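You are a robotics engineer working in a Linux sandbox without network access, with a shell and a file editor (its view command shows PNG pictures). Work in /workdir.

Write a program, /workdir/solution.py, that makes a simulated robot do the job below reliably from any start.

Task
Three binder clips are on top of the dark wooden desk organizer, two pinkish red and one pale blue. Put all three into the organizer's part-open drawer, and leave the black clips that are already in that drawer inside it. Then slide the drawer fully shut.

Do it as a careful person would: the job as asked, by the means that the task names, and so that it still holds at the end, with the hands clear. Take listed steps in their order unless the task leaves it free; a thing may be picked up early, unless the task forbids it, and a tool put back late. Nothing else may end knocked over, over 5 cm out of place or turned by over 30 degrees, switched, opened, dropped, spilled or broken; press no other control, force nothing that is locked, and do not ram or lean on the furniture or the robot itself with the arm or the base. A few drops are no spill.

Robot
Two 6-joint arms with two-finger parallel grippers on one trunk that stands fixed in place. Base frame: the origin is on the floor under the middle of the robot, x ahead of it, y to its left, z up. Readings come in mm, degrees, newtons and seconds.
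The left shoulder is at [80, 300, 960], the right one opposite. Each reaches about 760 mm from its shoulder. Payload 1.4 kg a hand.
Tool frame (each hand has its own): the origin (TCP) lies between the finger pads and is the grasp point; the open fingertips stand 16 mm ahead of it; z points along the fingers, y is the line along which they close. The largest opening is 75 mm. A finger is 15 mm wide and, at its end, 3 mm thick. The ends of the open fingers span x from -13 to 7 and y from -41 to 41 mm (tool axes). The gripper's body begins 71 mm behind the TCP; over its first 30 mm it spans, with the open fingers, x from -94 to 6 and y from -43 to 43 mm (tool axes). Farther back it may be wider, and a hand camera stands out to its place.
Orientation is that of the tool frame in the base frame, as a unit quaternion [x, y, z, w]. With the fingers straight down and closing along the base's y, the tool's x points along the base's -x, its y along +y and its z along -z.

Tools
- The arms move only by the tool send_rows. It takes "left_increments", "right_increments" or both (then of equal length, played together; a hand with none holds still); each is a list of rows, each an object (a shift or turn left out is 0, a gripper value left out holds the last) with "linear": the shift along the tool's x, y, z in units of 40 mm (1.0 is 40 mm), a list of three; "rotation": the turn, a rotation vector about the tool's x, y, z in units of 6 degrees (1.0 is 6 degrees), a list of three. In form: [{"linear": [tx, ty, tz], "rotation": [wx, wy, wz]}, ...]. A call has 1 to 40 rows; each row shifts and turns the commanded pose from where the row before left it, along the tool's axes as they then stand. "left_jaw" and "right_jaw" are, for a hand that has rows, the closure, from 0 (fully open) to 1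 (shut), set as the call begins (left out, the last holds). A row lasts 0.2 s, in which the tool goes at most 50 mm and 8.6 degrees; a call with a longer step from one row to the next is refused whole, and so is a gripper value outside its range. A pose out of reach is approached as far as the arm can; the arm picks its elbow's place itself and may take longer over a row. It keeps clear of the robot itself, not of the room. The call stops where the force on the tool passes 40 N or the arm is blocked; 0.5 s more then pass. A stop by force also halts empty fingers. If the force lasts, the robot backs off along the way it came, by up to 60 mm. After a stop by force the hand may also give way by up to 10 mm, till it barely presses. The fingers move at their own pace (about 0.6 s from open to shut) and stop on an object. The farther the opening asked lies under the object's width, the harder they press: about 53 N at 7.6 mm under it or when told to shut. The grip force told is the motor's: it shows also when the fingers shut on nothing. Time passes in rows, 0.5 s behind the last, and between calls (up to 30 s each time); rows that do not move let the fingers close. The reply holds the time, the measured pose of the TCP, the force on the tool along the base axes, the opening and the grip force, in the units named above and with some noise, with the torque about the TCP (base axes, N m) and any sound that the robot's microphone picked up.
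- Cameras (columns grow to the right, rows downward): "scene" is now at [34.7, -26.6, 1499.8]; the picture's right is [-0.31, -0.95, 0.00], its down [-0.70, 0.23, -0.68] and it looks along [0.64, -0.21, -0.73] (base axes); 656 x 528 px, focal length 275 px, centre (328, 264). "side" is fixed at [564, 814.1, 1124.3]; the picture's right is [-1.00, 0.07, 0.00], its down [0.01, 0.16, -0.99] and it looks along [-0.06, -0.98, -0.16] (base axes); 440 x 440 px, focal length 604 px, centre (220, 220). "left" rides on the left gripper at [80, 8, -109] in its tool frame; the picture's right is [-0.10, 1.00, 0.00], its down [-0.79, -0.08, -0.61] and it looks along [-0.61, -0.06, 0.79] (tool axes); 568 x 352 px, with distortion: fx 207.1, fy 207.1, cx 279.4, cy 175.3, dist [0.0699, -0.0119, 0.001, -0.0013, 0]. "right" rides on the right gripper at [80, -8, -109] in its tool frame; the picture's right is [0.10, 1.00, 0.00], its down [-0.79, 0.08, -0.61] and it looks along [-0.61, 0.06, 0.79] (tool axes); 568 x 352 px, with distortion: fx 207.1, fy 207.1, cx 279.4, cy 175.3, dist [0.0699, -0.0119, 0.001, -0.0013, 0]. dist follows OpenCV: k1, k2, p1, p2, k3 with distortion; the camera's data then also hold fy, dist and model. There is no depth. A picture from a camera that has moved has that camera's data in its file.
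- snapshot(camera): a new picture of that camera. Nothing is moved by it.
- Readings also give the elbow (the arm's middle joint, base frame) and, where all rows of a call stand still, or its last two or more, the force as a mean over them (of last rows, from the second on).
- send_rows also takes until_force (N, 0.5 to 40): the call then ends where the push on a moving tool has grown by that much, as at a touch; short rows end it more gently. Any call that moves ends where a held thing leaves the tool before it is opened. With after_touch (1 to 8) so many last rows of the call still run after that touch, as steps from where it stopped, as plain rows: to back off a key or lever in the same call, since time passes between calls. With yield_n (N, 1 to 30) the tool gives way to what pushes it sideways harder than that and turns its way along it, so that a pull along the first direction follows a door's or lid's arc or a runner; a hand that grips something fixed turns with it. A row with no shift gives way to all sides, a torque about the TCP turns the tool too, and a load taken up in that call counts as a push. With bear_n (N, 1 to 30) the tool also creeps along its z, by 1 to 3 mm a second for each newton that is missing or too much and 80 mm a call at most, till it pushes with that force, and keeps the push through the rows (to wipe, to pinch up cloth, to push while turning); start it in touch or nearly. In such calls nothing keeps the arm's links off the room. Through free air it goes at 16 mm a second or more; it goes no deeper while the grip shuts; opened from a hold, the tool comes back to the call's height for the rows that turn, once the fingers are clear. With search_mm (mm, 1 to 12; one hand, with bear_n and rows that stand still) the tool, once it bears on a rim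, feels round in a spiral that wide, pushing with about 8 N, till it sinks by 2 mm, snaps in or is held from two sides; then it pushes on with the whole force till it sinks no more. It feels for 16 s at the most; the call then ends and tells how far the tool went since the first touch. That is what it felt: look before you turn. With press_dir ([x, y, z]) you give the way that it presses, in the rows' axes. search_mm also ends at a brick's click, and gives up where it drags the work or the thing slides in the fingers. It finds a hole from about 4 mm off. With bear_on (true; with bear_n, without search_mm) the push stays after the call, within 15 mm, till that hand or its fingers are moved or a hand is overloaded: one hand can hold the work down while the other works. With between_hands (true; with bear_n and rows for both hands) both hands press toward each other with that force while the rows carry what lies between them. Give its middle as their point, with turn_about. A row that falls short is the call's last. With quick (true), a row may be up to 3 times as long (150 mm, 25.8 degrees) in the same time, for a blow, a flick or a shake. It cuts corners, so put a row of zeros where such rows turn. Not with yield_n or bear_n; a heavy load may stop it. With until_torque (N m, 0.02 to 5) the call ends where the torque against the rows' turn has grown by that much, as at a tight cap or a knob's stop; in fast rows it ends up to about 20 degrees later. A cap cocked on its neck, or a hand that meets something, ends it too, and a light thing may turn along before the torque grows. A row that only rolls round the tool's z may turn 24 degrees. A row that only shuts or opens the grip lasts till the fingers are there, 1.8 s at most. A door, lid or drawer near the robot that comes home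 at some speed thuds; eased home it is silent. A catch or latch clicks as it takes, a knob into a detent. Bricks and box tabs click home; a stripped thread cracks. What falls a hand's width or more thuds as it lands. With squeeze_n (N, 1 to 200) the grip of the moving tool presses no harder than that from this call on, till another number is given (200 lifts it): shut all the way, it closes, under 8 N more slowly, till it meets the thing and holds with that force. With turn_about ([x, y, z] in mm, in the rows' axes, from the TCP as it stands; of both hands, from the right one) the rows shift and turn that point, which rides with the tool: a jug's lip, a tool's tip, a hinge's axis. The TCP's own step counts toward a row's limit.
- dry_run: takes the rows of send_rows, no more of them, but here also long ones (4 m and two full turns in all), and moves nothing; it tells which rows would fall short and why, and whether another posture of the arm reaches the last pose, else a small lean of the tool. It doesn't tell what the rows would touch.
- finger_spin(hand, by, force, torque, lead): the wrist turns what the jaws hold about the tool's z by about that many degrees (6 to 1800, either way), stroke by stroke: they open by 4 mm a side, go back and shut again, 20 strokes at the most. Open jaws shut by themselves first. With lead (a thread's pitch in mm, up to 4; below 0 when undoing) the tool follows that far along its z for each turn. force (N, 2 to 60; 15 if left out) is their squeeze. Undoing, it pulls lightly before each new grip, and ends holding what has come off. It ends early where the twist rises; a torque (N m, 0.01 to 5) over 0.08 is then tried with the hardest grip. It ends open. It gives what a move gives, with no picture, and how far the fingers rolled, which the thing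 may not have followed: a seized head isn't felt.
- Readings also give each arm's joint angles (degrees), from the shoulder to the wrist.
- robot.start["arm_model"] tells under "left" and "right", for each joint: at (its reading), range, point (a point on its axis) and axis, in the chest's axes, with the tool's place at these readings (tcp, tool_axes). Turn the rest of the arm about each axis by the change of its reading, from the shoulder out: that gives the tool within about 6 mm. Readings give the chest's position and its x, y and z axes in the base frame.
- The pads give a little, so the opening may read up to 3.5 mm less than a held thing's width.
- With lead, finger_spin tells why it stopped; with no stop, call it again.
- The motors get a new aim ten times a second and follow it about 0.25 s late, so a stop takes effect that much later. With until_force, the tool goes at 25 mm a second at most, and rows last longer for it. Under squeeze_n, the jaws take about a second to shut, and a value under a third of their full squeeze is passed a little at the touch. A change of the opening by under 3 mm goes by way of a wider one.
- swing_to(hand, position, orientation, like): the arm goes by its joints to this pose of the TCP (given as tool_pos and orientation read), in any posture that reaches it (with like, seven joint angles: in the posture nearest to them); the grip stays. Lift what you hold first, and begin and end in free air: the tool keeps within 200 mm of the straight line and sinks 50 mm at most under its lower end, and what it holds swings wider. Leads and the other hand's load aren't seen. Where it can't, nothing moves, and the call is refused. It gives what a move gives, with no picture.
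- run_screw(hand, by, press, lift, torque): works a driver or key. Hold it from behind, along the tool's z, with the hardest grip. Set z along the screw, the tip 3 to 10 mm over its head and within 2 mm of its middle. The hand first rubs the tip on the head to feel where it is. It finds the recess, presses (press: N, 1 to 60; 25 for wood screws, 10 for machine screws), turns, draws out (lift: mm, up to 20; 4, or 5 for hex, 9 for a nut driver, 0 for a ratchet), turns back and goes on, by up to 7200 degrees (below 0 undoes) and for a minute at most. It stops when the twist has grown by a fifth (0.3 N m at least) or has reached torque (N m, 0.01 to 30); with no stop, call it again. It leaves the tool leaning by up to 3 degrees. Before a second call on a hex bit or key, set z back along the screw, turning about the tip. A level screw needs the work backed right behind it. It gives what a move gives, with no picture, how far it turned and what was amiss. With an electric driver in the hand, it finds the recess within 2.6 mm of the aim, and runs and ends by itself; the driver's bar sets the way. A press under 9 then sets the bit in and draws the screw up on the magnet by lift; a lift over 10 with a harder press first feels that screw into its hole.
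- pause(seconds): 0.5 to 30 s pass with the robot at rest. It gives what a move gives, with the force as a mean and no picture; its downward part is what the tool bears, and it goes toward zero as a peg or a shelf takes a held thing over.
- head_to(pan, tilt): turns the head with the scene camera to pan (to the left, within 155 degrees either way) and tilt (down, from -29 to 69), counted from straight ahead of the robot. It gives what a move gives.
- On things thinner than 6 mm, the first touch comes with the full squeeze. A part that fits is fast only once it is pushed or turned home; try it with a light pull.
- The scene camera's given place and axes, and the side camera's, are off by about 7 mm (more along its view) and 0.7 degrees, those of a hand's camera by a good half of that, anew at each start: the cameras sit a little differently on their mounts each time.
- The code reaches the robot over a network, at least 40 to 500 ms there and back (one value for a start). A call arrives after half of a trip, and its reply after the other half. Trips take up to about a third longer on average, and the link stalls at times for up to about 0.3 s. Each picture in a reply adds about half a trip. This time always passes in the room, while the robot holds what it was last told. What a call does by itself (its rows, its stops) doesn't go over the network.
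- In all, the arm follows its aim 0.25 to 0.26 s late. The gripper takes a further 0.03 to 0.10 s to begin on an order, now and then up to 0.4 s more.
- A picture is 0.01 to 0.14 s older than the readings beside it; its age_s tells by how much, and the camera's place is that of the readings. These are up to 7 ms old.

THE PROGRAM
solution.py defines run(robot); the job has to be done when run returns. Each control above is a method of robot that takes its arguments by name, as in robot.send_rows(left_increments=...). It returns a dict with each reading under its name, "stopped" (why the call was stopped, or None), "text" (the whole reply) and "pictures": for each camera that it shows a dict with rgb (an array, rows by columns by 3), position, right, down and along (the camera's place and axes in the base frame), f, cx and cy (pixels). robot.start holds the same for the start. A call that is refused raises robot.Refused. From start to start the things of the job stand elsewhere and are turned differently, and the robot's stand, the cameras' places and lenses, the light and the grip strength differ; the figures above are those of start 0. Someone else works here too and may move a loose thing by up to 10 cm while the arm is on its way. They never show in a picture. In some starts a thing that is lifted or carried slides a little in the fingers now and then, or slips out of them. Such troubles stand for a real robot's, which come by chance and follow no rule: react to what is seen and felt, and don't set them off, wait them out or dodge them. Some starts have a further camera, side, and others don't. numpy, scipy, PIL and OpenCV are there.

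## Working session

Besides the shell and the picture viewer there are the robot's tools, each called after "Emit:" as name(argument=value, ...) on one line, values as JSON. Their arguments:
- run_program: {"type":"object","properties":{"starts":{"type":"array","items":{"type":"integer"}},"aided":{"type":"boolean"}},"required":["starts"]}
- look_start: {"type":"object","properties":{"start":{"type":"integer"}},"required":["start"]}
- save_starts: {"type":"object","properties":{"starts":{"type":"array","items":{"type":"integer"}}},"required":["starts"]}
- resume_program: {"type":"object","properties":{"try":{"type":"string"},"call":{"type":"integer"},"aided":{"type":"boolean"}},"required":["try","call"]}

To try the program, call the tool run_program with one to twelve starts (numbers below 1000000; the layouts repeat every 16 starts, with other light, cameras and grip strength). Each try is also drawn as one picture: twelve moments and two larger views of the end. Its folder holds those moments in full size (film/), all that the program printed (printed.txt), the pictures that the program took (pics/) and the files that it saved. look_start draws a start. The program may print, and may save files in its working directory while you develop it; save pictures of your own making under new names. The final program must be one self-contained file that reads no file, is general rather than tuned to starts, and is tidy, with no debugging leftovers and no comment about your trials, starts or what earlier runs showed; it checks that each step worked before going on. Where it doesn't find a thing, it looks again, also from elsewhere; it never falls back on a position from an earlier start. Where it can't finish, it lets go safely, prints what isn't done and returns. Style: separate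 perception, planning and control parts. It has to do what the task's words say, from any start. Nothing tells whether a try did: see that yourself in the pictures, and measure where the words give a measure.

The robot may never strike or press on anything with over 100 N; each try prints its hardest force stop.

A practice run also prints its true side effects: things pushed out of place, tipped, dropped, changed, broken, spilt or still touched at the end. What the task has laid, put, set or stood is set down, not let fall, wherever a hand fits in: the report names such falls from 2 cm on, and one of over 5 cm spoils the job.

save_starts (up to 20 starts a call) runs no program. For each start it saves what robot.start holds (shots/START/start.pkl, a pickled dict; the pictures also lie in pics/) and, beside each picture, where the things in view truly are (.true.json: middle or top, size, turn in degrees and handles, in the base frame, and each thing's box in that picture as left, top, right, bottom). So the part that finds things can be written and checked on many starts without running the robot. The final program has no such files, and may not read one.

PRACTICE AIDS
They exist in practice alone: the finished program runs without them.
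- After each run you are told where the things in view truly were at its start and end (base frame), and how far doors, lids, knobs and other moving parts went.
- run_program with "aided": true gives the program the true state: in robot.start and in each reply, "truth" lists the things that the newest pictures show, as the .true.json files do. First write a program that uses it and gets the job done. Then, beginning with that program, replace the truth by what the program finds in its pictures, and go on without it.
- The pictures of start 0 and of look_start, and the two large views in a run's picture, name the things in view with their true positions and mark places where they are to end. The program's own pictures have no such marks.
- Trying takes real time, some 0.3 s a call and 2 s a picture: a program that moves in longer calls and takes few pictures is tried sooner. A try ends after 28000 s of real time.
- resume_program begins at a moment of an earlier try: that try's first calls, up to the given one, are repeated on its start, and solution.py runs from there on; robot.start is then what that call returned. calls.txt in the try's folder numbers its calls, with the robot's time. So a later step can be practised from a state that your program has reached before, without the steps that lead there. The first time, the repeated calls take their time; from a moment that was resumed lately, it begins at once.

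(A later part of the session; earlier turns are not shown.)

```bash
cd /workdir; cat src/f_planning.py src/g_control.py
```

```text
# ======================================================================================
# Planning
# ======================================================================================

LEAST_SPARE, LEAST_CLEARANCE, AMPLE_CLEARANCE = 2.0, 2.0, 14.0
TILTS = steps(20, 65, 5)
RELEASE_PLAY = 12.0
RELAY_COST = 5.0


def clearance(poses, checks, thinning=1, ample=AMPLE_CLEARANCE):
    """For each of a row of poses, how near it comes to anything, up to an ample distance.

    Each check is a set of points that the pose carries and the solids that these must clear."""
    least = np.full(len(poses), ample)
    for points, solids in checks:
        world = poses(points[::thinning]).reshape(-1, 3)
        gaps = np.full(len(world), ample)
        for solid in solids:
            low, high = solid.corners.min(0) - solid.radius - ample, solid.corners.max(0) + solid.radius + ample
            near = np.flatnonzero(world[:, 2] < high[2])
            for axis in (0, 1):
                near = near[(world[near, axis] > low[axis]) & (world[near, axis] < high[axis])]
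            gaps[near] = np.minimum(gaps[near], solid.gap(world[near]))
        least = np.minimum(least, gaps.reshape(len(poses), -1).min(1))
    return least


def tightness(gaps):
    """The cost of passing things so closely."""
    return ((AMPLE_CLEARANCE - gaps) / 6) ** 2 + (np.maximum(6 - gaps, 0) / 1.5) ** 2


def refined(bounds, exact, batch):
    """Exact costs of the candidates whose lower bounds leave them a chance, and inf for the others."""
    totals, order = np.full(len(bounds), np.inf), np.argsort(bounds)
    for first in range(0, len(order), batch):
        chosen = order[first:first + batch]
        chosen = chosen[bounds[chosen] < totals.min() + 0.5]
        if not len(chosen):
            break
        totals[chosen] = exact(chosen)
    return totals


def heading_of(direction):
    return np.degrees(np.arctan2(direction[..., 1], direction[..., 0]))


def backed(pose, height, back=0.3):
    """The pose raised by the height and drawn back toward the wrist by a share of that."""
    return pose.shifted(height * (UP - back * unit((pose.R[..., 2] - pose.R[..., 0]) * [1, 1, 0])))


def as_held(tool, clip):
    """The clip in the tool's frame once the closing fingers have squared and centred it."""
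    held = tool.inverse() @ clip.pose
    axis = held.R[:, np.abs(held.R[1]).argmax()]
    held = Pose(R=turn(np.degrees(np.cross(axis * np.sign(axis[1]), (0, 1, 0))))) @ held
    return Thing(clip.kind, held.shifted(held((0, 0, clip.kind.size[2] / 2)) * [0, -1, 0]))


def holds(clip):
    """The ways to hold a clip: its axis along which the fingers close, its width there, the height
    on it that they pinch, the place along the tool's z that they pinch it with, and a cost."""
    if clip.pose.R[2, 2] > 0.9:
        return [(1, 19.0, 30, 5, 0.0), (1, 19.0, 32, 10, 0.8), (0, 16.0, 32, 10, 0.8)]
    ways = [(0, clip.kind.size[0], 7, 9, 0.0), (1, 19.0, 30, 9, 0.3), (2, 35.5, 18, 9, 0.7)]
    return [way for way in ways if abs(clip.pose.R[2, way[0]]) < 0.5]


@dataclass
class Grasp:
    hold: tuple
    tool: Pose
    gap: float
    width: float
    cost: float


@dataclass
class Transfer:
    """One hand's way of taking a clip and setting it down on one of the spots."""
    side: str
    clip: Thing
    grasp: Grasp
    spots: np.ndarray
    setting: Pose
    cost: float


class Planner:
    """Finds poses and routes for one hand that it can reach and that keep it clear of things."""

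    def __init__(self, scene, calibration, camera):
        self.scene, self.calibration, self.camera = scene, calibration, camera
        self.linkage = calibration.linkage
        self.shoulder = self.linkage.root.p

    def spare(self, poses):
        return self.linkage.spare(self.calibration.reading(poses, rounds=1))

    def strain(self, poses):
        """The cost of working near the arm's limits at the poses and just above them."""
        spare = np.minimum(self.spare(poses), self.spare(backed(poses, 40)))
        return np.where(spare < LEAST_SPARE, np.inf, (np.maximum(40 - spare, 0) / 22) ** 2 + (np.maximum(14 - spare, 0) / 4) ** 2)

    def within_reach(self, pose):
        """The pose, drawn toward the shoulder as far as need be."""
        poses = Pose(pose.p + steps(0, 250, 5)[:, None] * unit((self.shoulder - pose.p) * [1, 1, 0]), [pose.R] * 51)
        return poses[int(np.minimum(self.spare(poses), 25).argmax())]

    def checks(self, gap, solids, load=None, level=-np.inf):
        """What the hand must clear, and what its load must clear above the level that it rests on."""
        checks = [(hand_points(gap, self.camera), solids)]
        if load is not None:
            walls = [solid for solid in solids if solid.corners[:, 2].max() + solid.radius > level + 1]
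            checks.append((load.pose(load.kind.hull_points()), walls))
        return checks

    def cheapest(self, poses, costs, checks):
        """The costs of the poses with strain and tightness added; inf for those that have no chance."""
        def exact(chosen):
            totals = costs[chosen] + self.strain(poses[chosen])
            fit = np.isfinite(totals)
            if fit.any():
                gaps = clearance(poses[chosen[fit]], checks)
                totals[fit] += np.where(gaps < LEAST_CLEARANCE, np.inf, tightness(gaps))
            return totals

        gaps = clearance(poses, checks, thinning=15)
        return refined(np.where(gaps < LEAST_CLEARANCE, np.inf, costs + tightness(gaps)), exact, 250)

    def grasps(self, clip, solids, near=None):
        """The best grasp for each way of holding the clip, best first; near is a tool pose to keep to."""
        found = []
        for hold in holds(clip):
            axis, width, height, depth, extra = hold
            closing = clip.pose.R[:, axis]
            side, askew, tilt = grid((-90, 90), steps(-30, 30, 5), steps(20, 65, 2.5)).T
            axes = tool_axes(heading_of(closing) + side + askew, tilt)
            poses = Pose(clip.pose((0, 0, height)) - axes @ ((depth - 19) / 3, 0, depth), axes)
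            gap = min(OPEN_GAP, clip.kind.size[axis] + 28)
            poses = poses.shifted(np.maximum(clip.level + 4 - poses(finger_tips(gap))[..., 2].min(1), 0)[:, None] * UP)
            costs = extra + (askew / 13) ** 2 + ((tilt - 33) / 20) ** 2
            if near is not None:
                costs += np.minimum(near.way_to(poses) / 60, 3)
            costs = self.cheapest(poses, costs, self.checks(gap, solids) + self.checks(width, solids))
            if np.isfinite(costs.min()):
                found.append(Grasp(hold, poses[costs.argmin()], gap, width, costs.min()))
        return sorted(found, key=lambda grasp: grasp.cost)

    def settings(self, load, gap, spots, solids, preference):
        """Tool poses that set the load down on the spots, best first, with their costs.

        The preference gives a cost for each of a row of tool poses."""
        headings = 3 * round(heading_of(spots.mean(0) - self.shoulder) / 3) + steps(-45, 45, 9)
        heading, tilt, spot, fall = grid(headings, TILTS, np.arange(len(spots)), (3, 7, 11)).T
        turned = Pose(np.zeros((len(tilt), 3)), tool_axes(heading, tilt))
        clips = turned @ load.pose
        corners = np.vstack([load.kind.corners, load.kind.wires.reshape(-1, 3)])
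        foot = np.c_[clips(corners.mean(0)[None])[:, 0, :2], clips(corners)[..., 2].min(1)]
        poses = turned.shifted(spots[spot.astype(int)] - foot + fall[:, None] * UP)
        aslant = np.degrees(np.arccos(np.abs(clips.R[:, 2]).max(1).clip(0, 1)))
        poses, costs = poses[aslant < 28], ((aslant / 20) ** 2 + (fall - 3) / 3)[aslant < 28]
        if len(costs):
            costs = self.cheapest(poses, costs + preference(poses), self.checks(gap, solids, load, spots[0, 2]))
        order = np.argsort(costs)[:np.isfinite(costs).sum()]
        return poses[order], costs[order]

    def push(self):
        """The pose at which the shut fingers have just shut the drawer, from beside its knob."""
        heading, tilt, aside, height = grid(steps(-20, 20, 10), steps(50, 70, 5), (-40, -30, 30, 40), (-46, -52)).T
        turned = Pose(np.zeros((len(tilt), 3)), tool_axes(heading, tilt))
        tips = turned(finger_tips(0))
        foremost = tips[np.arange(len(tips)), tips[..., 0].argmax(1)]
        poses = turned.shifted(np.c_[0 * aside + FRONT_X, DRAWER_Y + aside, height] - foremost)
        costs = (heading / 15) ** 2 + ((tilt - 60) / 15) ** 2 + self.strain(poses.shifted((-self.scene.opening - 25, 0, 0)))
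        solids = [solid for solid in self.scene.furniture(0) if solid.part == "body"] + OUT_OF_BOUNDS
        costs = self.cheapest(poses, costs, self.checks(0, solids))
        if not np.isfinite(costs.min()):
            raise Trouble("the drawer's front is out of reach")
        return poses[costs.argmin()]


class Router:
    """Finds a hand's way: up from its start, across by its joints, and down to its goal."""

    HEIGHTS, BACKS = steps(0, 150, 7.5), np.array([0, 0.15, 0.3, 0.45, 0.65, 0.9])
    STOPS = np.array([0, 2, 4, 6, 8, 10, 12, 15, 20])
    DETOURS = np.array([(-80, 0, 0), (-40, 0, 0), (30, 0, 0), (60, 0, 0), (-40, 0, 50)])

    def __init__(self, planner, checks, laden):
        self.planner, self.checks, self.laden = planner, checks, laden
        self.calibration, self.linkage = planner.calibration, planner.linkage

    def toll(self, poses, thinning=1):
        """The cost of a mm of way at each pose. A load is kept low and over surfaces that would catch it."""
        toll = 0.004 + tightness(clearance(poses, self.checks, thinning)) / 30
        if self.laden:
            toll += 0.05 * ~self.planner.scene.sheltered(poses.p) + 0.0003 * np.maximum(poses.p[:, 2] - 30, 0)
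        return toll

    def climbs(self, pose):
        """For each stop height the cheapest climb from the pose (a row of poses), and its cost."""
        back, height = grid(self.BACKS, self.HEIGHTS).T
        poses = backed(Pose.row([pose] * len(back)), height[:, None], back[:, None])
        tolls = np.where(self.planner.spare(poses) < 0, np.inf, self.toll(poses) * self.HEIGHTS[1] * np.hypot(1, back))
        costs = np.where(height > 0, tolls, 0).reshape(len(self.BACKS), -1).cumsum(1)[:, self.STOPS]
        firsts = costs.argmin(0) * len(self.HEIGHTS)
        return [poses[first:first + stop + 1] for first, stop in zip(firsts, self.STOPS)], costs.min(0)

    def climb(self, pose, height):
        """The cheapest climb from the pose by the height, or as far as the arm reaches."""
        paths, costs = self.climbs(pose)
        return paths[np.flatnonzero(np.isfinite(costs) & (self.HEIGHTS[self.STOPS] <= height))[-1]]

    def joints(self, poses):
        return self.linkage.joints(self.calibration.reading(poses, rounds=3))

    def sweep(self, knots, count):
        """Poses along the moves through each set of three knots (joint angles), count for each half."""
        shares = np.arange(count)[:, None] / count
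        joints = np.concatenate([knots[:, k, None] * (1 - shares) + knots[:, k + 1, None] * shares for k in (0, 1)]
                                + [knots[:, 2:]], 1)
        return self.calibration.true(self.linkage.pose(joints.reshape(-1, 6)))

    def sweep_costs(self, knots, count, thinning):
        poses = self.sweep(knots, count)
        lengths = np.r_[poses[:-1].way_to(poses[1:]), 0].reshape(len(knots), -1)[:, :-1]
        tolls = self.toll(poses, thinning).reshape(len(knots), -1)
        return (lengths * (tolls[:, 1:] + tolls[:, :-1]) / 2).sum(1)

    def route(self, start, goal, short):
        """The way as a dense row of poses; it ends on the descent, so much higher than the goal."""
        (ups, up_costs), (downs, down_costs) = self.climbs(start), self.climbs(goal)
        last = int(min(short, self.HEIGHTS[self.STOPS[np.isfinite(down_costs)].max()]) / self.HEIGHTS[1])
        down_costs[self.STOPS < last] = np.inf
        up, down = grid(np.flatnonzero(np.isfinite(up_costs)), np.flatnonzero(np.isfinite(down_costs))).astype(int).T
        tops, ends = Pose.row([ups[k][-1] for k in up]), Pose.row([downs[k][-1] for k in down])
        middles = tops.nudged(tops.twist_to(ends) / 2)
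        first, final = self.joints(tops), self.joints(ends)
        knots, costs = [np.stack([first, (first + final) / 2, final], 1)], [up_costs[up] + down_costs[down]]
        for detour in self.DETOURS if start.way_to(goal) > 120 else []:
            vias = middles.shifted(detour)
            knots.append(np.stack([first, self.joints(vias), final], 1))
            costs.append(np.where(self.planner.spare(vias) < 6, np.inf, costs[0] + 0.2))
        knots, costs = np.concatenate(knots), np.concatenate(costs)
        best = refined(costs + self.sweep_costs(knots, 5, 9),
                       lambda chosen: costs[chosen] + self.sweep_costs(knots[chosen], 14, 1), 12).argmin()
        climb, descent = ups[up[best % len(up)]], downs[down[best % len(up)]]
        path = Pose.row([climb, self.sweep(knots[best][None], 60), descent[last:][::-1]])
        ends = clearance(Pose.row([start, goal]), self.checks)
        if clearance(path, self.checks).min() < min(ends.min(), LEAST_CLEARANCE) - 3:
            raise Trouble("there is no free way for the hand")
        return path

    def paced(self, path):
        """The path thinned to one pose a row, with shorter steps where there is little room and at its end."""
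        path = Pose.row([path[0], path])
        along = np.r_[0, np.cumsum(path[:-1].way_to(path[1:]))]
        strides = np.interp(clearance(path, self.checks, 2, ample=35.0), (4, 14, 35), (6, 13, 30))
        strides = (strides + 0.3 * np.abs(along - along[:, None])).min(1)
        stops = [along[-1]]
        while stops[-1] > 0:
            stops.append(stops[-1] - min(np.interp(stops[-1], along, strides), 1 + 0.45 * (along[-1] - stops[-1])))
        places = np.interp(stops[-2::-1] or stops, along, np.arange(len(path)))
        before = np.minimum(places.astype(int), len(path) - 2)
        return path[before].nudged((places - before)[:, None] * path[before].twist_to(path[before + 1]))


def ways_to_drawer(side, planner, clip, solids):
    """The hand's transfers of the clip straight into the drawer, whose far end it uses first."""
    spots = planner.scene.drawer_spots()
    far_end = DRAWER_Y - DRAWER_HALF
    for grasp in planner.grasps(clip, solids):
        poses, costs = planner.settings(as_held(grasp.tool, clip), grasp.width + RELEASE_PLAY, spots, solids,
                                        lambda tools: (tools.p[:, 1] - far_end) / 200)
        if len(costs):
            yield Transfer(side, clip, grasp, spots, poses[0], grasp.cost + costs[0])


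def ways_to_other_hand(side, planner, taker, clip, solids):
    """The hand's transfers of the clip to a place on the top from which the taker can fetch it."""
    spots = grid(steps(-65, -20, 15), steps(0, 90, 15), [0])
    for grasp in planner.grasps(clip, solids):
        load = as_held(grasp.tool, clip)

        def handiness(tools):
            askew = wrap(heading_of(tools.R[..., 1]) - heading_of(tools.p - taker.shoulder), 90)
            return np.linalg.norm((tools.p - taker.shoulder)[:, :2], axis=1) / 25 + (askew / 20) ** 2

        poses, costs = planner.settings(load, grasp.width + RELEASE_PLAY, spots, solids, handiness)
        for tool, cost in list(zip(poses, costs - handiness(poses)))[:40:8]:
            for onward in taker.grasps(at_rest(tool, load, 0), solids)[:1]:
                yield Transfer(side, clip, grasp, spots, tool, grasp.cost + cost + onward.cost + RELAY_COST)


def at_rest(tool, load, level):
    """The load as it comes to rest on the level when the tool lets go of it."""
    pose = tool @ load.pose
    upmost = pose.R[:, np.abs(pose.R[2]).argmax()]
    rested = Thing(load.kind, Pose(pose.p, turn(np.degrees(np.cross(upmost * np.sign(upmost[2]), UP))) @ pose.R))
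    return replace(rested, pose=rested.pose.shifted((level - rested.level) * UP))


def choose_transfer(scene, planners, clips):
    """The best transfer for the clip that is easiest to grasp among those that have one."""
    def ease(clip):
        return min([grasp.cost for planner in planners.values()
                    for grasp in planner.grasps(clip, scene.obstacles(clip))], default=np.inf)

    for clip in sorted(clips, key=ease):
        solids = scene.obstacles(clip)
        ways = [way for side, planner in planners.items() for way in ways_to_drawer(side, planner, clip, solids)]
        if min([way.cost for way in ways], default=np.inf) > RELAY_COST + 1:
            ways += ways_to_other_hand("left", planners["left"], planners["right"], clip, solids)
        if ways:
            return min(ways, key=lambda way: way.cost)
    raise Trouble("no hand has a way to move the clips that are left")


# ======================================================================================
# Control
# ======================================================================================

EMPTY_GAP = 6.0
RESTING = {"left": Pose((300, 420, 1020), tool_axes(20, 10)), "right": Pose((280, -400, 1010), tool_axes(-20, 10))}


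def tool_reading(reply, side):
    return Pose(reply[f"{side}_tool_pos"], Rotation.from_quat(reply[f"{side}_orientation"]).as_matrix())


class Arm:
    """One arm, moved by its readings (base frame)."""

    FRICTION = np.array([0.2, 0.58, 0.33, 0.3, 0.24, 0.27])

    def __init__(self, robot, side):
        self.robot, self.side = robot, side
        self.linkage = Linkage(robot.start, side, Pose())
        self.aim = None
        self.note(robot.start)

    def note(self, reply):
        """Takes the readings. Where the arm was stopped or fell short, it aims anew at where it is."""
        self.read = tool_reading(reply, self.side)
        self.gap = float(reply[f"{self.side}_finger_gap"])
        if self.aim is None or reply["stopped"] or "out of reach" in reply["text"]:
            self.aim = self.read

    def send(self, aims, **options):
        """Plays the aims as rows."""
        for first in range(0, len(aims), 40):
            rows = []
            for aim in aims[first:first + 40]:
                step = self.aim.inverse() @ aim
                rows.append({"linear": (step.p / 40).tolist(), "rotation": (turn_vector(step.R) / 6).tolist()})
                self.aim = aim
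            reply = self.robot.send_rows(**{f"{self.side}_increments": rows}, **options)
            self.note(reply)
            if reply["stopped"]:
                raise Trouble(f"the {self.side} arm was stopped: {reply['stopped']}")

    def follow(self, path, **options):
        """Goes along a row of poses, leading each joint by what friction makes it lag."""
        joints, aims = self.linkage.joints(self.read), [self.aim]
        lag = np.clip(self.linkage.joints(self.aim) - joints, -2 * self.FRICTION, 2 * self.FRICTION)
        for wanted in self.linkage.joints(path):
            lag = np.clip(lag + 8 * (wanted - joints), np.minimum(lag, -self.FRICTION), np.maximum(lag, self.FRICTION))
            joints = wanted
            aims.extend(aims[-1].path_to(self.linkage.pose(joints + lag), 40))
        self.send(aims[1:], **options)

    def set_gap(self, gap, rows=4, **options):
        closure = float(np.clip(1 - gap / OPEN_GAP, 0, 1))
        self.send([self.aim] * rows, **{f"{self.side}_jaw": closure}, **options)

    def withdraw(self):
        """Goes straight up, then to its resting pose."""
        self.follow(self.read.path_to(self.read.shifted(max(1000 - self.read.p[2], 0) * UP), 30))
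        self.follow(self.read.path_to(RESTING[self.side], 30))


class Hand:
    """An arm with its camera, by which it knows where its tool truly is (organizer's frame)."""

    SQUEEZE = 28.0
    LEAST_SUPPORT = 0.3

    def __init__(self, arm, scene):
        self.arm, self.scene, self.side = arm, scene, arm.side
        start = arm.robot.start
        self.first_view = View(start["pictures"][self.side])
        self.stated = self.first_view.stated.inverse() @ tool_reading(start, self.side)
        self.calibration = Calibration(Linkage(start, self.side, scene.organizer))
        self.planner = Planner(scene, self.calibration, self.stated.inverse())
        self.in_camera, self.located, self.load = None, False, None

    @property
    def pose(self):
        return self.calibration.true(self.scene.organizer.inverse() @ self.arm.read)

    def look(self):
        """Takes a picture, and corrects by it the hand's place, its load's and the drawer's opening."""
        view = View(self.arm.robot.snapshot(camera=self.side)["pictures"][self.side])
        if self.in_camera is None:
            self.in_camera = find_fingers([view, self.first_view], self.stated)
        view.cover([solid.placed(self.in_camera) for solid in hand_solids(self.arm.gap)], 3)
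        if self.load:
            view.pose = self.in_camera.inverse()
            self.load = fit_clip(view, self.load, (7, 3, 7, 3, 6, 3)) or self.load
            view.cover([self.load.solid().placed(self.in_camera)], 3)
        self.locate(view)
        return view

    def locate(self, view):
        read = self.scene.organizer.inverse() @ view.stated @ self.stated
        self.calibration.move_to(read)
        locator = Locator(view, read, self.calibration, self.in_camera, self.scene.opening_doubt)
        fit = locator.fit(self.scene.opening, lost=not self.located)
        if self.located and fit.support() < self.LEAST_SUPPORT:
            fit = locator.fit(self.scene.opening, lost=True)
        if fit.support() >= self.LEAST_SUPPORT:
            self.calibration.state, self.calibration.cov = fit.x[:-1], fit.cov[:-1, :-1]
            self.scene.slide_drawer(fit.x[-1], np.sqrt(fit.cov[-1, -1]))
            self.located = True
        elif not self.located:
            raise Trouble(f"the {self.side} hand's camera doesn't make out the organizer")
        view.pose = self.calibration.true(read) @ self.in_camera.inverse()

    def router(self, but=None):
        checks = self.planner.checks(self.arm.gap, self.scene.obstacles(but), self.load)
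        return Router(self.planner, checks, laden=self.load is not None)

    def follow(self, path):
        self.arm.follow(self.scene.organizer @ self.calibration.reading(path))
        if self.load and self.arm.gap < EMPTY_GAP:
            raise Trouble("the clip slipped out of the fingers")

    def move(self, goal, short=0.0):
        """Goes to the goal, or stops so much short of it on the way down."""
        router = self.router()
        self.follow(router.paced(router.route(self.pose, goal, short)))

    def arrive(self, goal):
        """Goes to the goal and makes up for what friction leaves of the way; tells whether it got there."""
        self.move(goal)
        for _ in range(2):
            if np.linalg.norm(self.pose.p - goal.p) > 2.8:
                self.follow(self.pose.path_to(goal, 1.2))
        return np.linalg.norm(self.pose.p - goal.p) < 6.5

    def rise(self, height, but=None):
        router = self.router(but)
        self.follow(router.paced(router.climb(self.pose, height)))

    def rest(self):
        resting = self.scene.organizer.inverse() @ RESTING[self.side]
        if np.linalg.norm(self.arm.read.p - RESTING[self.side].p) > 40:
            self.move(self.calibration.true(resting))

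    def open(self, gap):
        self.load = None
        if abs(self.arm.gap - gap) > 3:
            self.arm.set_gap(gap)

    def grip(self):
        """Shuts the fingers; tells whether they hold something."""
        self.arm.set_gap(0, rows=8, squeeze_n=self.SQUEEZE)
        return self.arm.gap > EMPTY_GAP
```

```bash
cd /workdir; cat src/e_things.py src/d_sight.py
```

```text
# ======================================================================================
# Perception: the loose things
# ======================================================================================

def likeness(rgb, colour, shaded=False):
    """How well each pixel has the colour, from 0 to 1; shaded is for the dim, brown light in the drawer."""
    logs = np.log(rgb + 3)
    warm, cool, bright = logs[..., 0] - logs[..., 1], logs[..., 2] - logs[..., 1], logs.max(-1)
    if colour == "red":
        levels = (3.8, 4.2, 4.6, 5.0, 5.2, 5.5)
        rosy = (0.45, 0.45, 0.45, 0.27, 0.19, 0.0) if shaded else (0.85, 0.68, 0.52, 0.31, 0.2, 0.0)
        deep = (1.3, 1.3, 0.85, 0.4, 0.4, 0.05) if shaded else (0.4, 0.4, 0.4, 0.4, 0.4, 0.05)
        margins = [(warm + cool - np.interp(bright, levels, rosy)) / np.interp(bright, (5.2, 5.5), (0.3, 0.15)),
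                   (warm - cool - np.interp(bright, levels, deep)) / 0.2,
                   (0.15 - cool) / 0.15, (bright - (3.3 if shaded else 3.8)) / 0.3]
    elif colour == "blue" and shaded:
        margins = [(cool + 0.05) / 0.2, (0.8 - warm) / 0.2]
    elif colour == "blue":
        margins = [(cool - warm - np.interp(bright, (4.4, 4.9), (0.2, -0.14))) / 0.2, (0.75 - cool - warm) / 0.15]
    elif colour == "navy":
        margins = [(cool - warm) / 0.2]
    elif colour == "black":
        around = np.log(cv2.medianBlur(rgb.max(-1).astype(np.uint8), 61) + 3.0)
        margins = [np.maximum((cool - warm + 1.3) / 0.5, (around - bright - 0.38) / 0.25), (4.8 - bright) / 0.4]
    else:
        margins = [(0.36 - warm) / 0.12, (warm - cool + 0.05) / 0.15, (cool + 0.5) / 0.15]
    return np.clip(0.5 + np.min(margins, 0), 0, 1).astype(np.float32)


def facing_axes(eye, spots):
    """Two axes across the line of sight to each spot."""
    sight = unit(spots - eye)
    across = unit(np.cross(sight, UP + [1e-3, 0, 0]))
    return np.stack([across, np.cross(sight, across)], -2)


class Patch:
    """The part of a picture around a spot, resampled as if the camera looked straight at it."""

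    HALF = 40
    RING = cv2.getStructuringElement(cv2.MORPH_ELLIPSE, (11, 11))

    def __init__(self, view, kind, spot, level, solids):
        self.kind, self.spot, self.level, self.eye = kind, spot, level, view.pose.p
        self.scale = max(kind.size[0], 41) / 41
        self.axes = facing_axes(self.eye, spot)
        self.distance = np.linalg.norm(spot - self.eye)
        self.blur = self.distance / view.focal[0] / self.scale
        side = steps(-self.HALF, self.HALF, 1)
        points = spot + self.scale * grid(side, side)[:, ::-1] @ self.axes
        rays, pixels = unit(points - self.eye), view.pixels(points)
        reach = np.minimum(first_hit(solids, self.eye, rays)[1], self.distance)
        hidden = (reach < self.distance - 12 * self.scale) & (self.eye[2] + reach * rays[:, 2] > level + 3)
        shape = (len(side), len(side))
        self.valid = cv2.erode((view.shows(pixels) & ~hidden).reshape(shape).astype(np.float32), np.ones((3, 3)))
        rgb = view.sample(view.rgb, pixels).reshape(*shape, 3)
        self.like = likeness(cv2.GaussianBlur(rgb, (0, 0), 0.4 * self.blur), kind.colour, abs(level - FLOOR_Z) < 1) * self.valid
        self.grey = np.log(rgb.mean(-1) + 25)

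    def flat(self, points):
        """Where points lie in the patch."""
        offsets = points - self.eye
        depth = offsets @ (self.spot - self.eye) / self.distance ** 2
        return offsets @ self.axes.T / depth[..., None] / self.scale + self.HALF

    def pose(self, rest, x):
        """The thing in one of its rests, shifted by x[:2] and turned by x[2]."""
        return Pose((*(self.spot[:2] + x[:2]), self.level), turn(UP * x[2])) @ rest

    def masks(self, pose):
        """The thing's silhouette, and the same with a rim around it."""
        fine = np.zeros(3 * np.array(self.like.shape), np.uint8)
        hull = cv2.convexHull(np.rint((3 * self.flat(pose(self.kind.corners)) + 1) * 8).astype(np.int32))
        cv2.fillConvexPoly(fine, hull, 255, shift=3)
        body = cv2.resize(fine, self.like.shape, interpolation=cv2.INTER_AREA).astype(np.float32) / 255
        return body, cv2.dilate(body, self.RING)

    def overlap(self, pose, weigh=lambda image, mask: (image * mask).sum()):
        """How well the silhouette and the coloured area agree, from 0 to 1."""
        body, rimmed = self.masks(pose)
        inside = weigh(self.like, body)
        return inside / (weigh(0.85 * self.valid + 0.15, body) + weigh(self.like, rimmed) - inside + 1)

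    def wire_evidence(self, pose):
        """How plainly thin lines show where the thing has its wires, from 0 to 1."""
        ends = self.flat(pose(self.kind.wires.reshape(-1, 3))).reshape(-1, 2, 2)
        across = unit(ends[:, 1] - ends[:, 0])[:, ::-1] * [1, -1]
        points = np.linspace(ends[:, 0], ends[:, 1], 7, axis=1)[:, 1:-1]

        def at(image, aside):
            spots = points + aside * across[:, None]
            return map_coordinates(image, [spots[..., 1], spots[..., 0]], order=1, mode="nearest")

        width = max(1.8, 1.6 * self.blur)
        lines = []
        for aside in steps(-2, 2, 0.5):
            sides = np.array([at(self.grey, aside) - at(self.grey, aside + side) for side in (-width, width)])
            lines.append(np.maximum(sides.min(0), -sides.max(0)).clip(0, 0.25))
        free = at(self.valid * (1 - cv2.dilate(self.masks(pose)[0], np.ones((5, 5)))), 0)
        return float((np.array(lines) * free).sum(-1).max(0).sum() / 0.25 / (free.sum() + 6))

    def rough_fits(self, rest, turns):
        """For the thing in this rest, the turns and shifts at which it best covers the coloured area."""
        fits = []
        for angle in turns:
            pose = self.pose(rest, np.array([0, 0, angle]))
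            overlaps = self.overlap(pose, lambda image, mask: cv2.filter2D(image, -1, mask, borderType=cv2.BORDER_CONSTANT))
            near = overlaps[self.HALF - 18:self.HALF + 19, self.HALF - 18:self.HALF + 19]
            shift = np.array(np.unravel_index(near.argmax(), near.shape))[::-1] - 18
            slopes = self.flat(self.spot + np.eye(3)[:2]) - self.HALF
            fits.append((near.max(), np.r_[np.linalg.solve(slopes.T, shift), angle]))
        scores = np.array([score for score, _ in fits])
        peaks = np.flatnonzero((scores >= np.roll(scores, 1)) & (scores >= np.roll(scores, -1)))
        return [(scores[k], rest, fits[k][1]) for k in peaks]

    def fit(self):
        """The thing's likeliest pose, how well it agrees with the picture, and how much of it shows."""
        rough = [fit for k, rest in enumerate(self.kind.rests)
                 for fit in self.rough_fits(rest, steps(0, 345, 15) if k else steps(0, 165, 15))]
        best = max(score for score, _, _ in rough)
        results = []
        for score, rest, x in rough:
            if score >= min(best, max((0.75 if rest is self.kind.rests[0] else 0.88) * best, 0.4)):
                simplex = x + np.vstack([np.zeros(3), np.diag([1.5 * self.scale, 1.5 * self.scale, 8])])
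                found = minimize(lambda x: -self.overlap(self.pose(rest, x)), x, method="Nelder-Mead",
                                 options={"initial_simplex": simplex, "xatol": 0.4, "fatol": 2e-3})
                pose = self.pose(rest, found.x)
                merit = -found.fun + 0.25 * self.wire_evidence(pose) + 0.08 * (rest is self.kind.rests[0])
                results.append((merit, pose, -found.fun))
        _, pose, overlap = max(results, key=lambda result: result[0])
        body = self.masks(pose)[0]
        return pose, overlap, (body * self.valid).sum() / (body.sum() + 1)


def unhidden(view, spots, solids, margin):
    """Which of the spots the picture shows."""
    offsets = spots - view.pose.p
    free = first_hit(solids, view.pose.p, unit(offsets))[1] > np.linalg.norm(offsets, axis=1) - margin
    return free & (offsets @ view.pose.R[:, 2] > 30) & view.shows(view.pixels(spots), 4)


def find_things(view, kind, ground, solids):
    """The things of a kind that rest on the ground (points on level surfaces) among the solids."""
    length, rise = kind.size[0], 0.3 * kind.size[2]
    spots = ground + rise * UP
    spots = spots[unhidden(view, spots, solids, 3) & (unit(view.pose.p - spots)[:, 2] > 0.1)]
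    likes = np.dstack([view.likeness(kind.colour, shaded) for shaded in (False, True)])
    shaded = (np.abs(spots[:, 2] - rise - FLOOR_Z) < 1).astype(int)
    circle = np.c_[np.cos(np.arange(12) * np.pi / 6), np.sin(np.arange(12) * np.pi / 6)]
    around = circle @ facing_axes(view.pose.p, spots)
    near, wide, far = (view.nearest(likes, view.pixels(spots[:, None] + share * length * around))
                       .mean(1)[np.arange(len(spots)), shaded] for share in (0.1, 0.3, 0.7))
    response = near + 0.3 * wide - 1.3 * far
    things = []
    for _ in range(kind.count + 3):
        if not len(spots) or response.max() < 0.4:
            break
        spot = spots[response.argmax()]
        response[np.linalg.norm(spots - spot, axis=1) < 0.6 * length] = 0
        pose, overlap, shown = Patch(view, kind, spot, spot[2] - rise, solids).fit()
        distance = np.linalg.norm(spot - view.pose.p)
        steepness = np.clip(2 * (view.pose.p[2] - spot[2]) / distance, 0.1, 1)
        thing = Thing(kind, pose, (0.8 + distance / 300) / ((overlap * shown) ** 2 * steepness + 1e-3))
        level = ground[np.abs(ground[:, 2] + rise - spot[2]) < 1]
        grounded = np.linalg.norm((level - thing.middle)[:, :2], axis=1).min() < 4
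        if grounded and overlap > 0.6 and thing.doubt < (7 if kind is CASE else 11):
            things.append(thing)
    things.sort(key=lambda thing: thing.doubt)
    sights = [unit(thing.middle - view.pose.p) for thing in things]
    return [thing for k, thing in enumerate(things)
            if all(np.linalg.norm(np.cross(other.middle - view.pose.p, sights[k])) > 12 for other in things[:k])]


def fit_clip(view, clip, spread):
    """A nearby clip as the edges of its silhouette place it, whose size tells the distance; None if
    they don't show. The spread is how far the clip may be off in shift and turn."""
    camera, body = view.pose.inverse(), [Solid(clip.kind.corners, "grey", part="loose")]

    def place(x):
        return {"loose": camera @ clip.pose.nudged(x)}

    marks = outline_marks(view, body, place(np.zeros(6)), 2.5)
    if not len(marks):
        return None
    axes = [unit(clip.middle - view.pose.p), *facing_axes(view.pose.p, clip.middle)]
    shifts = grid(steps(-12, 12, 3), steps(-12, 12, 1), steps(-14, 14, 1)) @ axes
    pixels = view.project(place(np.zeros(6))["loose"](marks.points) + (shifts @ view.pose.R)[:, None])
    inside, outside = pixels - 1.5 * marks.normals, pixels + 1.5 * marks.normals
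    edges = np.tanh(np.linalg.norm(view.nearest(view.tint, outside) - view.nearest(view.tint, inside), axis=-1) / 25)
    like = np.maximum(view.likeness(clip.kind.colour), view.likeness(clip.kind.colour, shaded=True))
    scores = (edges * view.nearest(like, inside - marks.normals)).mean(1)
    x = np.r_[shifts[(scores - 0.01 * ((shifts / spread[:3]) ** 2).sum(1)).argmax()], 0, 0, 0]
    fit = fit_outline(view, body, place, np.zeros(6), np.diag(np.square(spread)), x, reaches=(3, 2, 1.5), spacing=1.5)
    return replace(clip, pose=clip.pose.nudged(fit.x)) if min(fit.support(), 1.5 * scores.max()) > 0.5 else None


def find_hat(view, ground):
    """A box around the knitted hat, which is blue too, as far as it lies on the ground."""
    width = int(42 * view.focal[0] / np.linalg.norm(view.pose.p)) | 1
    blue = (likeness(cv2.GaussianBlur(view.rgb, (0, 0), 1.0), "navy") > 0.5).astype(np.uint8)
    broad = cv2.morphologyEx(blue, cv2.MORPH_OPEN, cv2.getStructuringElement(cv2.MORPH_ELLIPSE, (width, width)))
    under = ground[view.nearest(broad, view.pixels(ground + 8 * UP)) > 0]
    if not len(under):
        return []
    return [Solid.box((under[:, 0].min() - 16, 170), (under[:, 1].min() - 14, under[:, 1].max() + 14), (0, 85), "grey", 5)]


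class Scene:
    """What is known of the organizer and of the things on it and in it."""

    def __init__(self, organizer, opening):
        self.organizer, self.opening, self.opening_doubt = organizer, opening, 5.0
        self.hat, self.things = [], []
        self.untouched = True

    def of(self, *kinds):
        return [thing for thing in self.things if thing.kind in kinds]

    def furniture(self, opening=None):
        drawer = slid(self.opening if opening is None else opening)
        return [solid if solid.part == "body" else solid.placed(drawer) for solid in ORGANIZER] + self.hat

    def obstacles(self, but=None):
        things = [thing for kind in EVERYTHING for thing in self.believed(kind) if thing is not but]
        return self.furniture() + OUT_OF_BOUNDS + [thing.solid() for thing in things]

    def top(self):
        points = grid(steps(-92, 92, 4), steps(-304, 304, 4), [0])
        for hat in self.hat:
            points = points[hat.gap(points + 10 * UP) > 0]
        return points

    def floor(self):
        """The drawer's floor, as far as light gets in."""
        return grid(steps(DRAWER_X[0] + 3 - self.opening, -60, 4), DRAWER_Y + steps(-124, 124, 4), [FLOOR_Z])

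    def ground(self, kind):
        """Points of the surfaces on which a thing of the kind can have come to rest."""
        if kind is BLACK:
            return self.floor()
        if kind is CASE or self.untouched:
            return self.top()
        desk = grid(steps(-162, 90, 4), steps(-10, 420, 4), [DESK_Z])
        lids = [case.pose(grid(steps(-72, 72, 4), steps(-20, 20, 4), [CASE.size[2]])) for case in self.of(CASE)]
        return np.vstack([self.top(), self.floor(), desk[(desk[:, 0] < -90) | (desk[:, 1] > 312)], *lids])

    def drawer_spots(self):
        """Places on the drawer's floor that the top doesn't cover."""
        front = DRAWER_X[0] - self.opening + 18
        return grid(steps(front, max(-TOP_X - 5, front), 4), DRAWER_Y + steps(-105, 105, 7), [FLOOR_Z])

    def top_spots(self):
        return grid(steps(-60, 20, 20), steps(0, 240, 20), [0])

    def sheltered(self, places):
        """Which of the places lie well above the top or the open drawer."""
        x, y = places[:, 0], places[:, 1]
        over_drawer = (x > DRAWER_X[0] - self.opening) & (x < 0) & (np.abs(y - DRAWER_Y) < DRAWER_HALF - 10)
        return over_drawer | (np.abs(x) < TOP_X - 15) & (np.abs(y) < TOP_Y - 20)

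    def in_drawer(self, thing):
        x, y, z = thing.middle
        return x + self.opening > DRAWER_X[0] - 5 and abs(y - DRAWER_Y) < DRAWER_HALF + 3 and z < WALL_Z

    def slide_drawer(self, opening, doubt):
        for thing in filter(self.in_drawer, self.things):
            thing.pose = slid(opening - self.opening) @ thing.pose
        self.opening, self.opening_doubt = opening, max(doubt, 0.7)

    def forget(self, thing):
        self.things = [other for other in self.things if other is not thing]

    def believed(self, kind):
        """The best attested things of the kind, no more than there are."""
        return sorted(self.of(kind), key=lambda thing: thing.doubt + 4 * (not thing.expected))[:kind.count]

    def all_found(self):
        return all(len(self.believed(kind)) == kind.count for kind in COLOURED)

    def outside(self):
        return [clip for kind in COLOURED for clip in self.believed(kind) if not self.in_drawer(clip)]

    def sightings(self, view, kind):
        """What the picture shows of the kind, without look-alikes that are known to be something else."""
        solids = self.furniture() + [case.solid() for case in self.of(CASE) if kind is not CASE]
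        ground = self.ground(kind)
        if kind is BLUE:
            for hat in self.hat:
                ground = ground[np.isinf(hat.hit(view.pose.p, unit(ground + 10 * UP - view.pose.p)))]
        others = [thing for thing in self.things if thing.kind not in (kind, CASE) and self.in_drawer(thing)]
        return [found for found in find_things(view, kind, ground, solids)
                if all(np.linalg.norm(found.middle - other.middle) > 14 for other in others)]

    def update(self, view, kinds):
        """Takes in what the picture shows of the kinds: new, moved and missing things. Gives those seen."""
        seen = []
        for kind in kinds:
            unmatched = self.of(kind)
            if kind is CASE and unmatched and self.presence(view, unmatched[0]) > 0.7:
                continue
            for found in self.sightings(view, kind)[:1 if kind is CASE else None]:
                misses = [np.linalg.norm(thing.middle - found.middle) for thing in unmatched]
                if min(misses, default=np.inf) < 0.55 * kind.size[0] + found.doubt:
                    seen.append(unmatched.pop(int(np.argmin(misses))))
                    if found.doubt < max(1.25 * seen[-1].doubt, 0.4 * min(misses)):
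                        seen[-1].pose, seen[-1].doubt = found.pose, found.doubt
                else:
                    seen.append(replace(found, expected=abs(found.level) < 1))
                    self.things.append(seen[-1])
            for thing in unmatched:
                if self.presence(view, thing) < 0.3:
                    self.forget(thing)
        return seen

    def presence(self, view, thing, hidden=1.0):
        """How much of the thing's place has its colour; hidden stands in if the place isn't in full view."""
        inner = thing.pose(0.6 * thing.kind.corners + 0.4 * thing.kind.corners.mean(0))
        others = self.furniture() + [other.solid() for other in self.things if other is not thing]
        shown = unhidden(view, inner, others, 3)
        if shown.mean() < 0.8:
            return hidden
        like = view.likeness(thing.kind.colour, self.in_drawer(thing))
        if self.in_drawer(thing):
            like = np.maximum(like, view.likeness("black"))
        return view.nearest(like, view.pixels(inner[shown])).mean()
# ======================================================================================
# Perception: where a hand truly is
# ======================================================================================

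def find_fingers(views, stated):
    """The tool's pose in its camera's frame, from pictures of the open fingers."""
    fingers = finger_solids(OPEN_GAP, 3)
    marks = outline_marks(views[0], fingers, {"hand": stated}, 2.5)
    marks = marks[marks.points[:, 2] > FINGER[2, 0]]
    shifts = grid(steps(-10, 10, 1), steps(-10, 10, 1), steps(-18, 18, 1.5))
    pixels = views[0].project(stated(marks.points) + shifts[:, None])
    score = 0
    for view in views:
        tint = view.blurred(1.0)
        change = view.nearest(tint, pixels + 1.5 * marks.normals) - view.nearest(tint, pixels - 1.5 * marks.normals)
        score = score + np.tanh(np.linalg.norm(change, axis=-1) / 30).mean(1)
    twist = np.r_[shifts[score.argmax()], 0, 0, 0]
    prior = np.diag(1 / np.array([4, 4, 6, 0.4, 0.4, 0.4]) ** 2)
    offsets = steps(-2, 2, 0.25)
    for _ in range(3):
        marks.pixels = views[0].project(stated.nudged(twist)(marks.points))
        strength = sum(np.sqrt(np.linalg.norm(edge_strengths(view, marks, offsets), axis=2)) for view in views)
        misses = offsets[strength.argmax(1)]
        slopes = np.array([((views[0].project(stated.nudged(twist + nudge)(marks.points)) - marks.pixels)
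                            * marks.normals).sum(1) for nudge in 0.01 * np.eye(6)]).T / 0.01
        weights = (np.abs(misses) < 2) / (1 + misses ** 2)
        twist += np.linalg.solve(slopes.T @ (slopes * weights[:, None]) + prior,
                                 slopes.T @ (weights * misses) - prior @ twist)
    return stated.nudged(twist)


class Calibration:
    """How an arm's true pose differs from its readings, as a Kalman filter over its pictures.

    The state holds offsets of the six joints, a twist of the arm's root, a twist of the tool,
    and a passing twist for play in the joints, which fades as the arm moves on."""

    SPREAD = np.array([1.0, 2, 2.5, 4, 4, 4, 14, 14, 16, 1, 1, 1, 6, 6, 6, 0.5, 0.5, 0.5,
                       1.5, 3, 2, 0.3, 0.25, 0.3])
    FADING = 70.0

    def __init__(self, linkage):
        self.linkage = linkage
        self.state = np.zeros(len(self.SPREAD))
        self.cov = np.diag(self.SPREAD ** 2)
        self.anchor = None

    def kept(self, read):
        """The share of each number of the state that holds at the pose."""
        shares = np.ones((*read.p.shape[:-1], len(self.state)))
        if self.anchor is not None:
            way = self.anchor.twist_to(read) * [1, 1, 1, 3, 3, 3]
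            shares[..., -6:] = np.exp(-np.linalg.norm(way, axis=-1, keepdims=True) / self.FADING)
        return shares

    def effects(self, read):
        """The twist of the tool for each number of the state."""
        _, _, points, axes = self.linkage.solve(read)
        own, place = np.swapaxes(read.R, -1, -2), read.p[..., None, :]
        rad, none, each = np.pi / 180, 0 * own, 0 * own + np.eye(3)
        return np.swapaxes(np.block([[rad * np.cross(axes, place - points), axes],
                                     [each, none], [rad * np.cross(each, place), each],
                                     [own, none], [none, own], [each, none], [none, each]]), -1, -2)

    def true(self, read):
        return read.nudged((self.effects(read) @ (self.kept(read) * self.state)[..., None])[..., 0])

    def reading(self, true, rounds=4):
        """What the arm reads when it truly is at the pose."""
        read = true
        for _ in range(rounds):
            read = read.nudged(self.true(read).twist_to(true))
        return read

    def move_to(self, read):
        shares = self.kept(read) * np.r_[np.ones(len(self.state) - 6), np.full(6, 0.9)]
        self.state = shares * self.state
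        self.cov = np.outer(shares, shares) * self.cov + np.diag((1 - shares ** 2) * self.SPREAD ** 2)
        self.anchor = read

    def doubt(self, read):
        """The standard deviation of the tool's place."""
        effects = self.effects(read)[:3]
        return float(np.sqrt(np.linalg.eigvalsh(effects @ self.cov @ effects.T)[-1]))


class Locator:
    """Fits the organizer to a hand camera's picture. A fit's numbers are the calibration's state
    and the drawer's opening."""

    def __init__(self, view, read, calibration, in_camera, opening_doubt):
        self.view, self.read, self.calibration, self.in_camera = view, read, calibration, in_camera
        self.effects = calibration.effects(read)
        self.cov = np.diag(np.r_[0 * calibration.state, opening_doubt ** 2])
        self.cov[:-1, :-1] = calibration.cov

    def place(self, x):
        return organizer_parts(self.in_camera @ self.read.nudged(self.effects @ x[:-1]).inverse(), x[-1])

    def refine(self, x, reaches):
        return fit_outline(self.view, ORGANIZER, self.place, np.r_[self.calibration.state, x[-1]], self.cov, x, reaches)

    def merit(self, fit):
        """The evidence for the fit, less what speaks against such a change of the calibration."""
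        change = fit.x[:-1] - self.calibration.state
        return 0.3 * (fit.matched.sum() - 0.5 * len(fit.marks)) - 0.5 * change @ np.linalg.solve(self.calibration.cov, change)

    def hunt(self, x, moves, blur, count):
        """The numbers for those of the moves (camera's frame) that best bring the model from x onto edges."""
        view, poses = self.view, self.place(x)
        marks = outline_marks(view, ORGANIZER, poses)
        marks = replace(marks, points=marks.carried(poses))
        marks = marks[(np.abs(marks.pixels - view.centre) < view.size / 2 + 30).all(1)]
        spread = self.calibration.cov @ self.effects.T
        gain = spread @ np.linalg.inv(self.effects @ spread)
        for k in best_placements(view, marks, moves.R, moves.p, blur, count) if len(marks) else []:
            tool = (moves[k] @ poses["body"]).inverse() @ self.in_camera
            yield x + np.r_[gain @ (self.read.twist_to(tool) - self.effects @ x[:-1]), 0]

    def fit(self, opening, lost):
        """The best fit near what the calibration gives; if that is lost, the camera's turn is searched too."""
        x = np.r_[self.calibration.state, opening]
        fits = [self.refine(x, (6, 4, 2.5, 2))]
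        if lost:
            turns = turn(grid(steps(-11, 11, 1), steps(-11, 11, 1), steps(-10.5, 10.5, 1.5)))
            fits += [self.refine(start, (9, 7, 6, 4, 3, 2, 2)) for start in self.hunt(x, Pose(0 * turns[:, 0], turns), 2.0, 5)]
        x = max(fits, key=self.merit).x
        body = self.place(x)["body"]
        shifts = Pose().nudged(grid(steps(-6, 6, 3), steps(-18, 18, 2), steps(-6, 6, 3), [0], [0], (-1.5, 0, 1.5)))
        fits += [self.refine(np.r_[start[:-1], opening], (3, 2.5, 2, 2))
                 for start in self.hunt(x, body @ shifts @ body.inverse(), 1.2, 3)]
        return self.with_drawer_found(max(fits, key=self.merit))

    def with_drawer_found(self, fit):
        """The fit, or a better one with another opening if the drawer's face isn't where it was taken to be."""
        if fit.count("face") < 15 or fit.support("face") > 0.5:
            return fit
        self.cov[-1, -1] = 4 ** 2
        other = self.refine(np.r_[fit.x[:-1], find_opening(self.view, self.place(fit.x)["body"])], (6, 4, 2.5, 2))
        return other if other.count("face") > 25 and min(other.support("face"), other.support()) > 0.6 else fit
```

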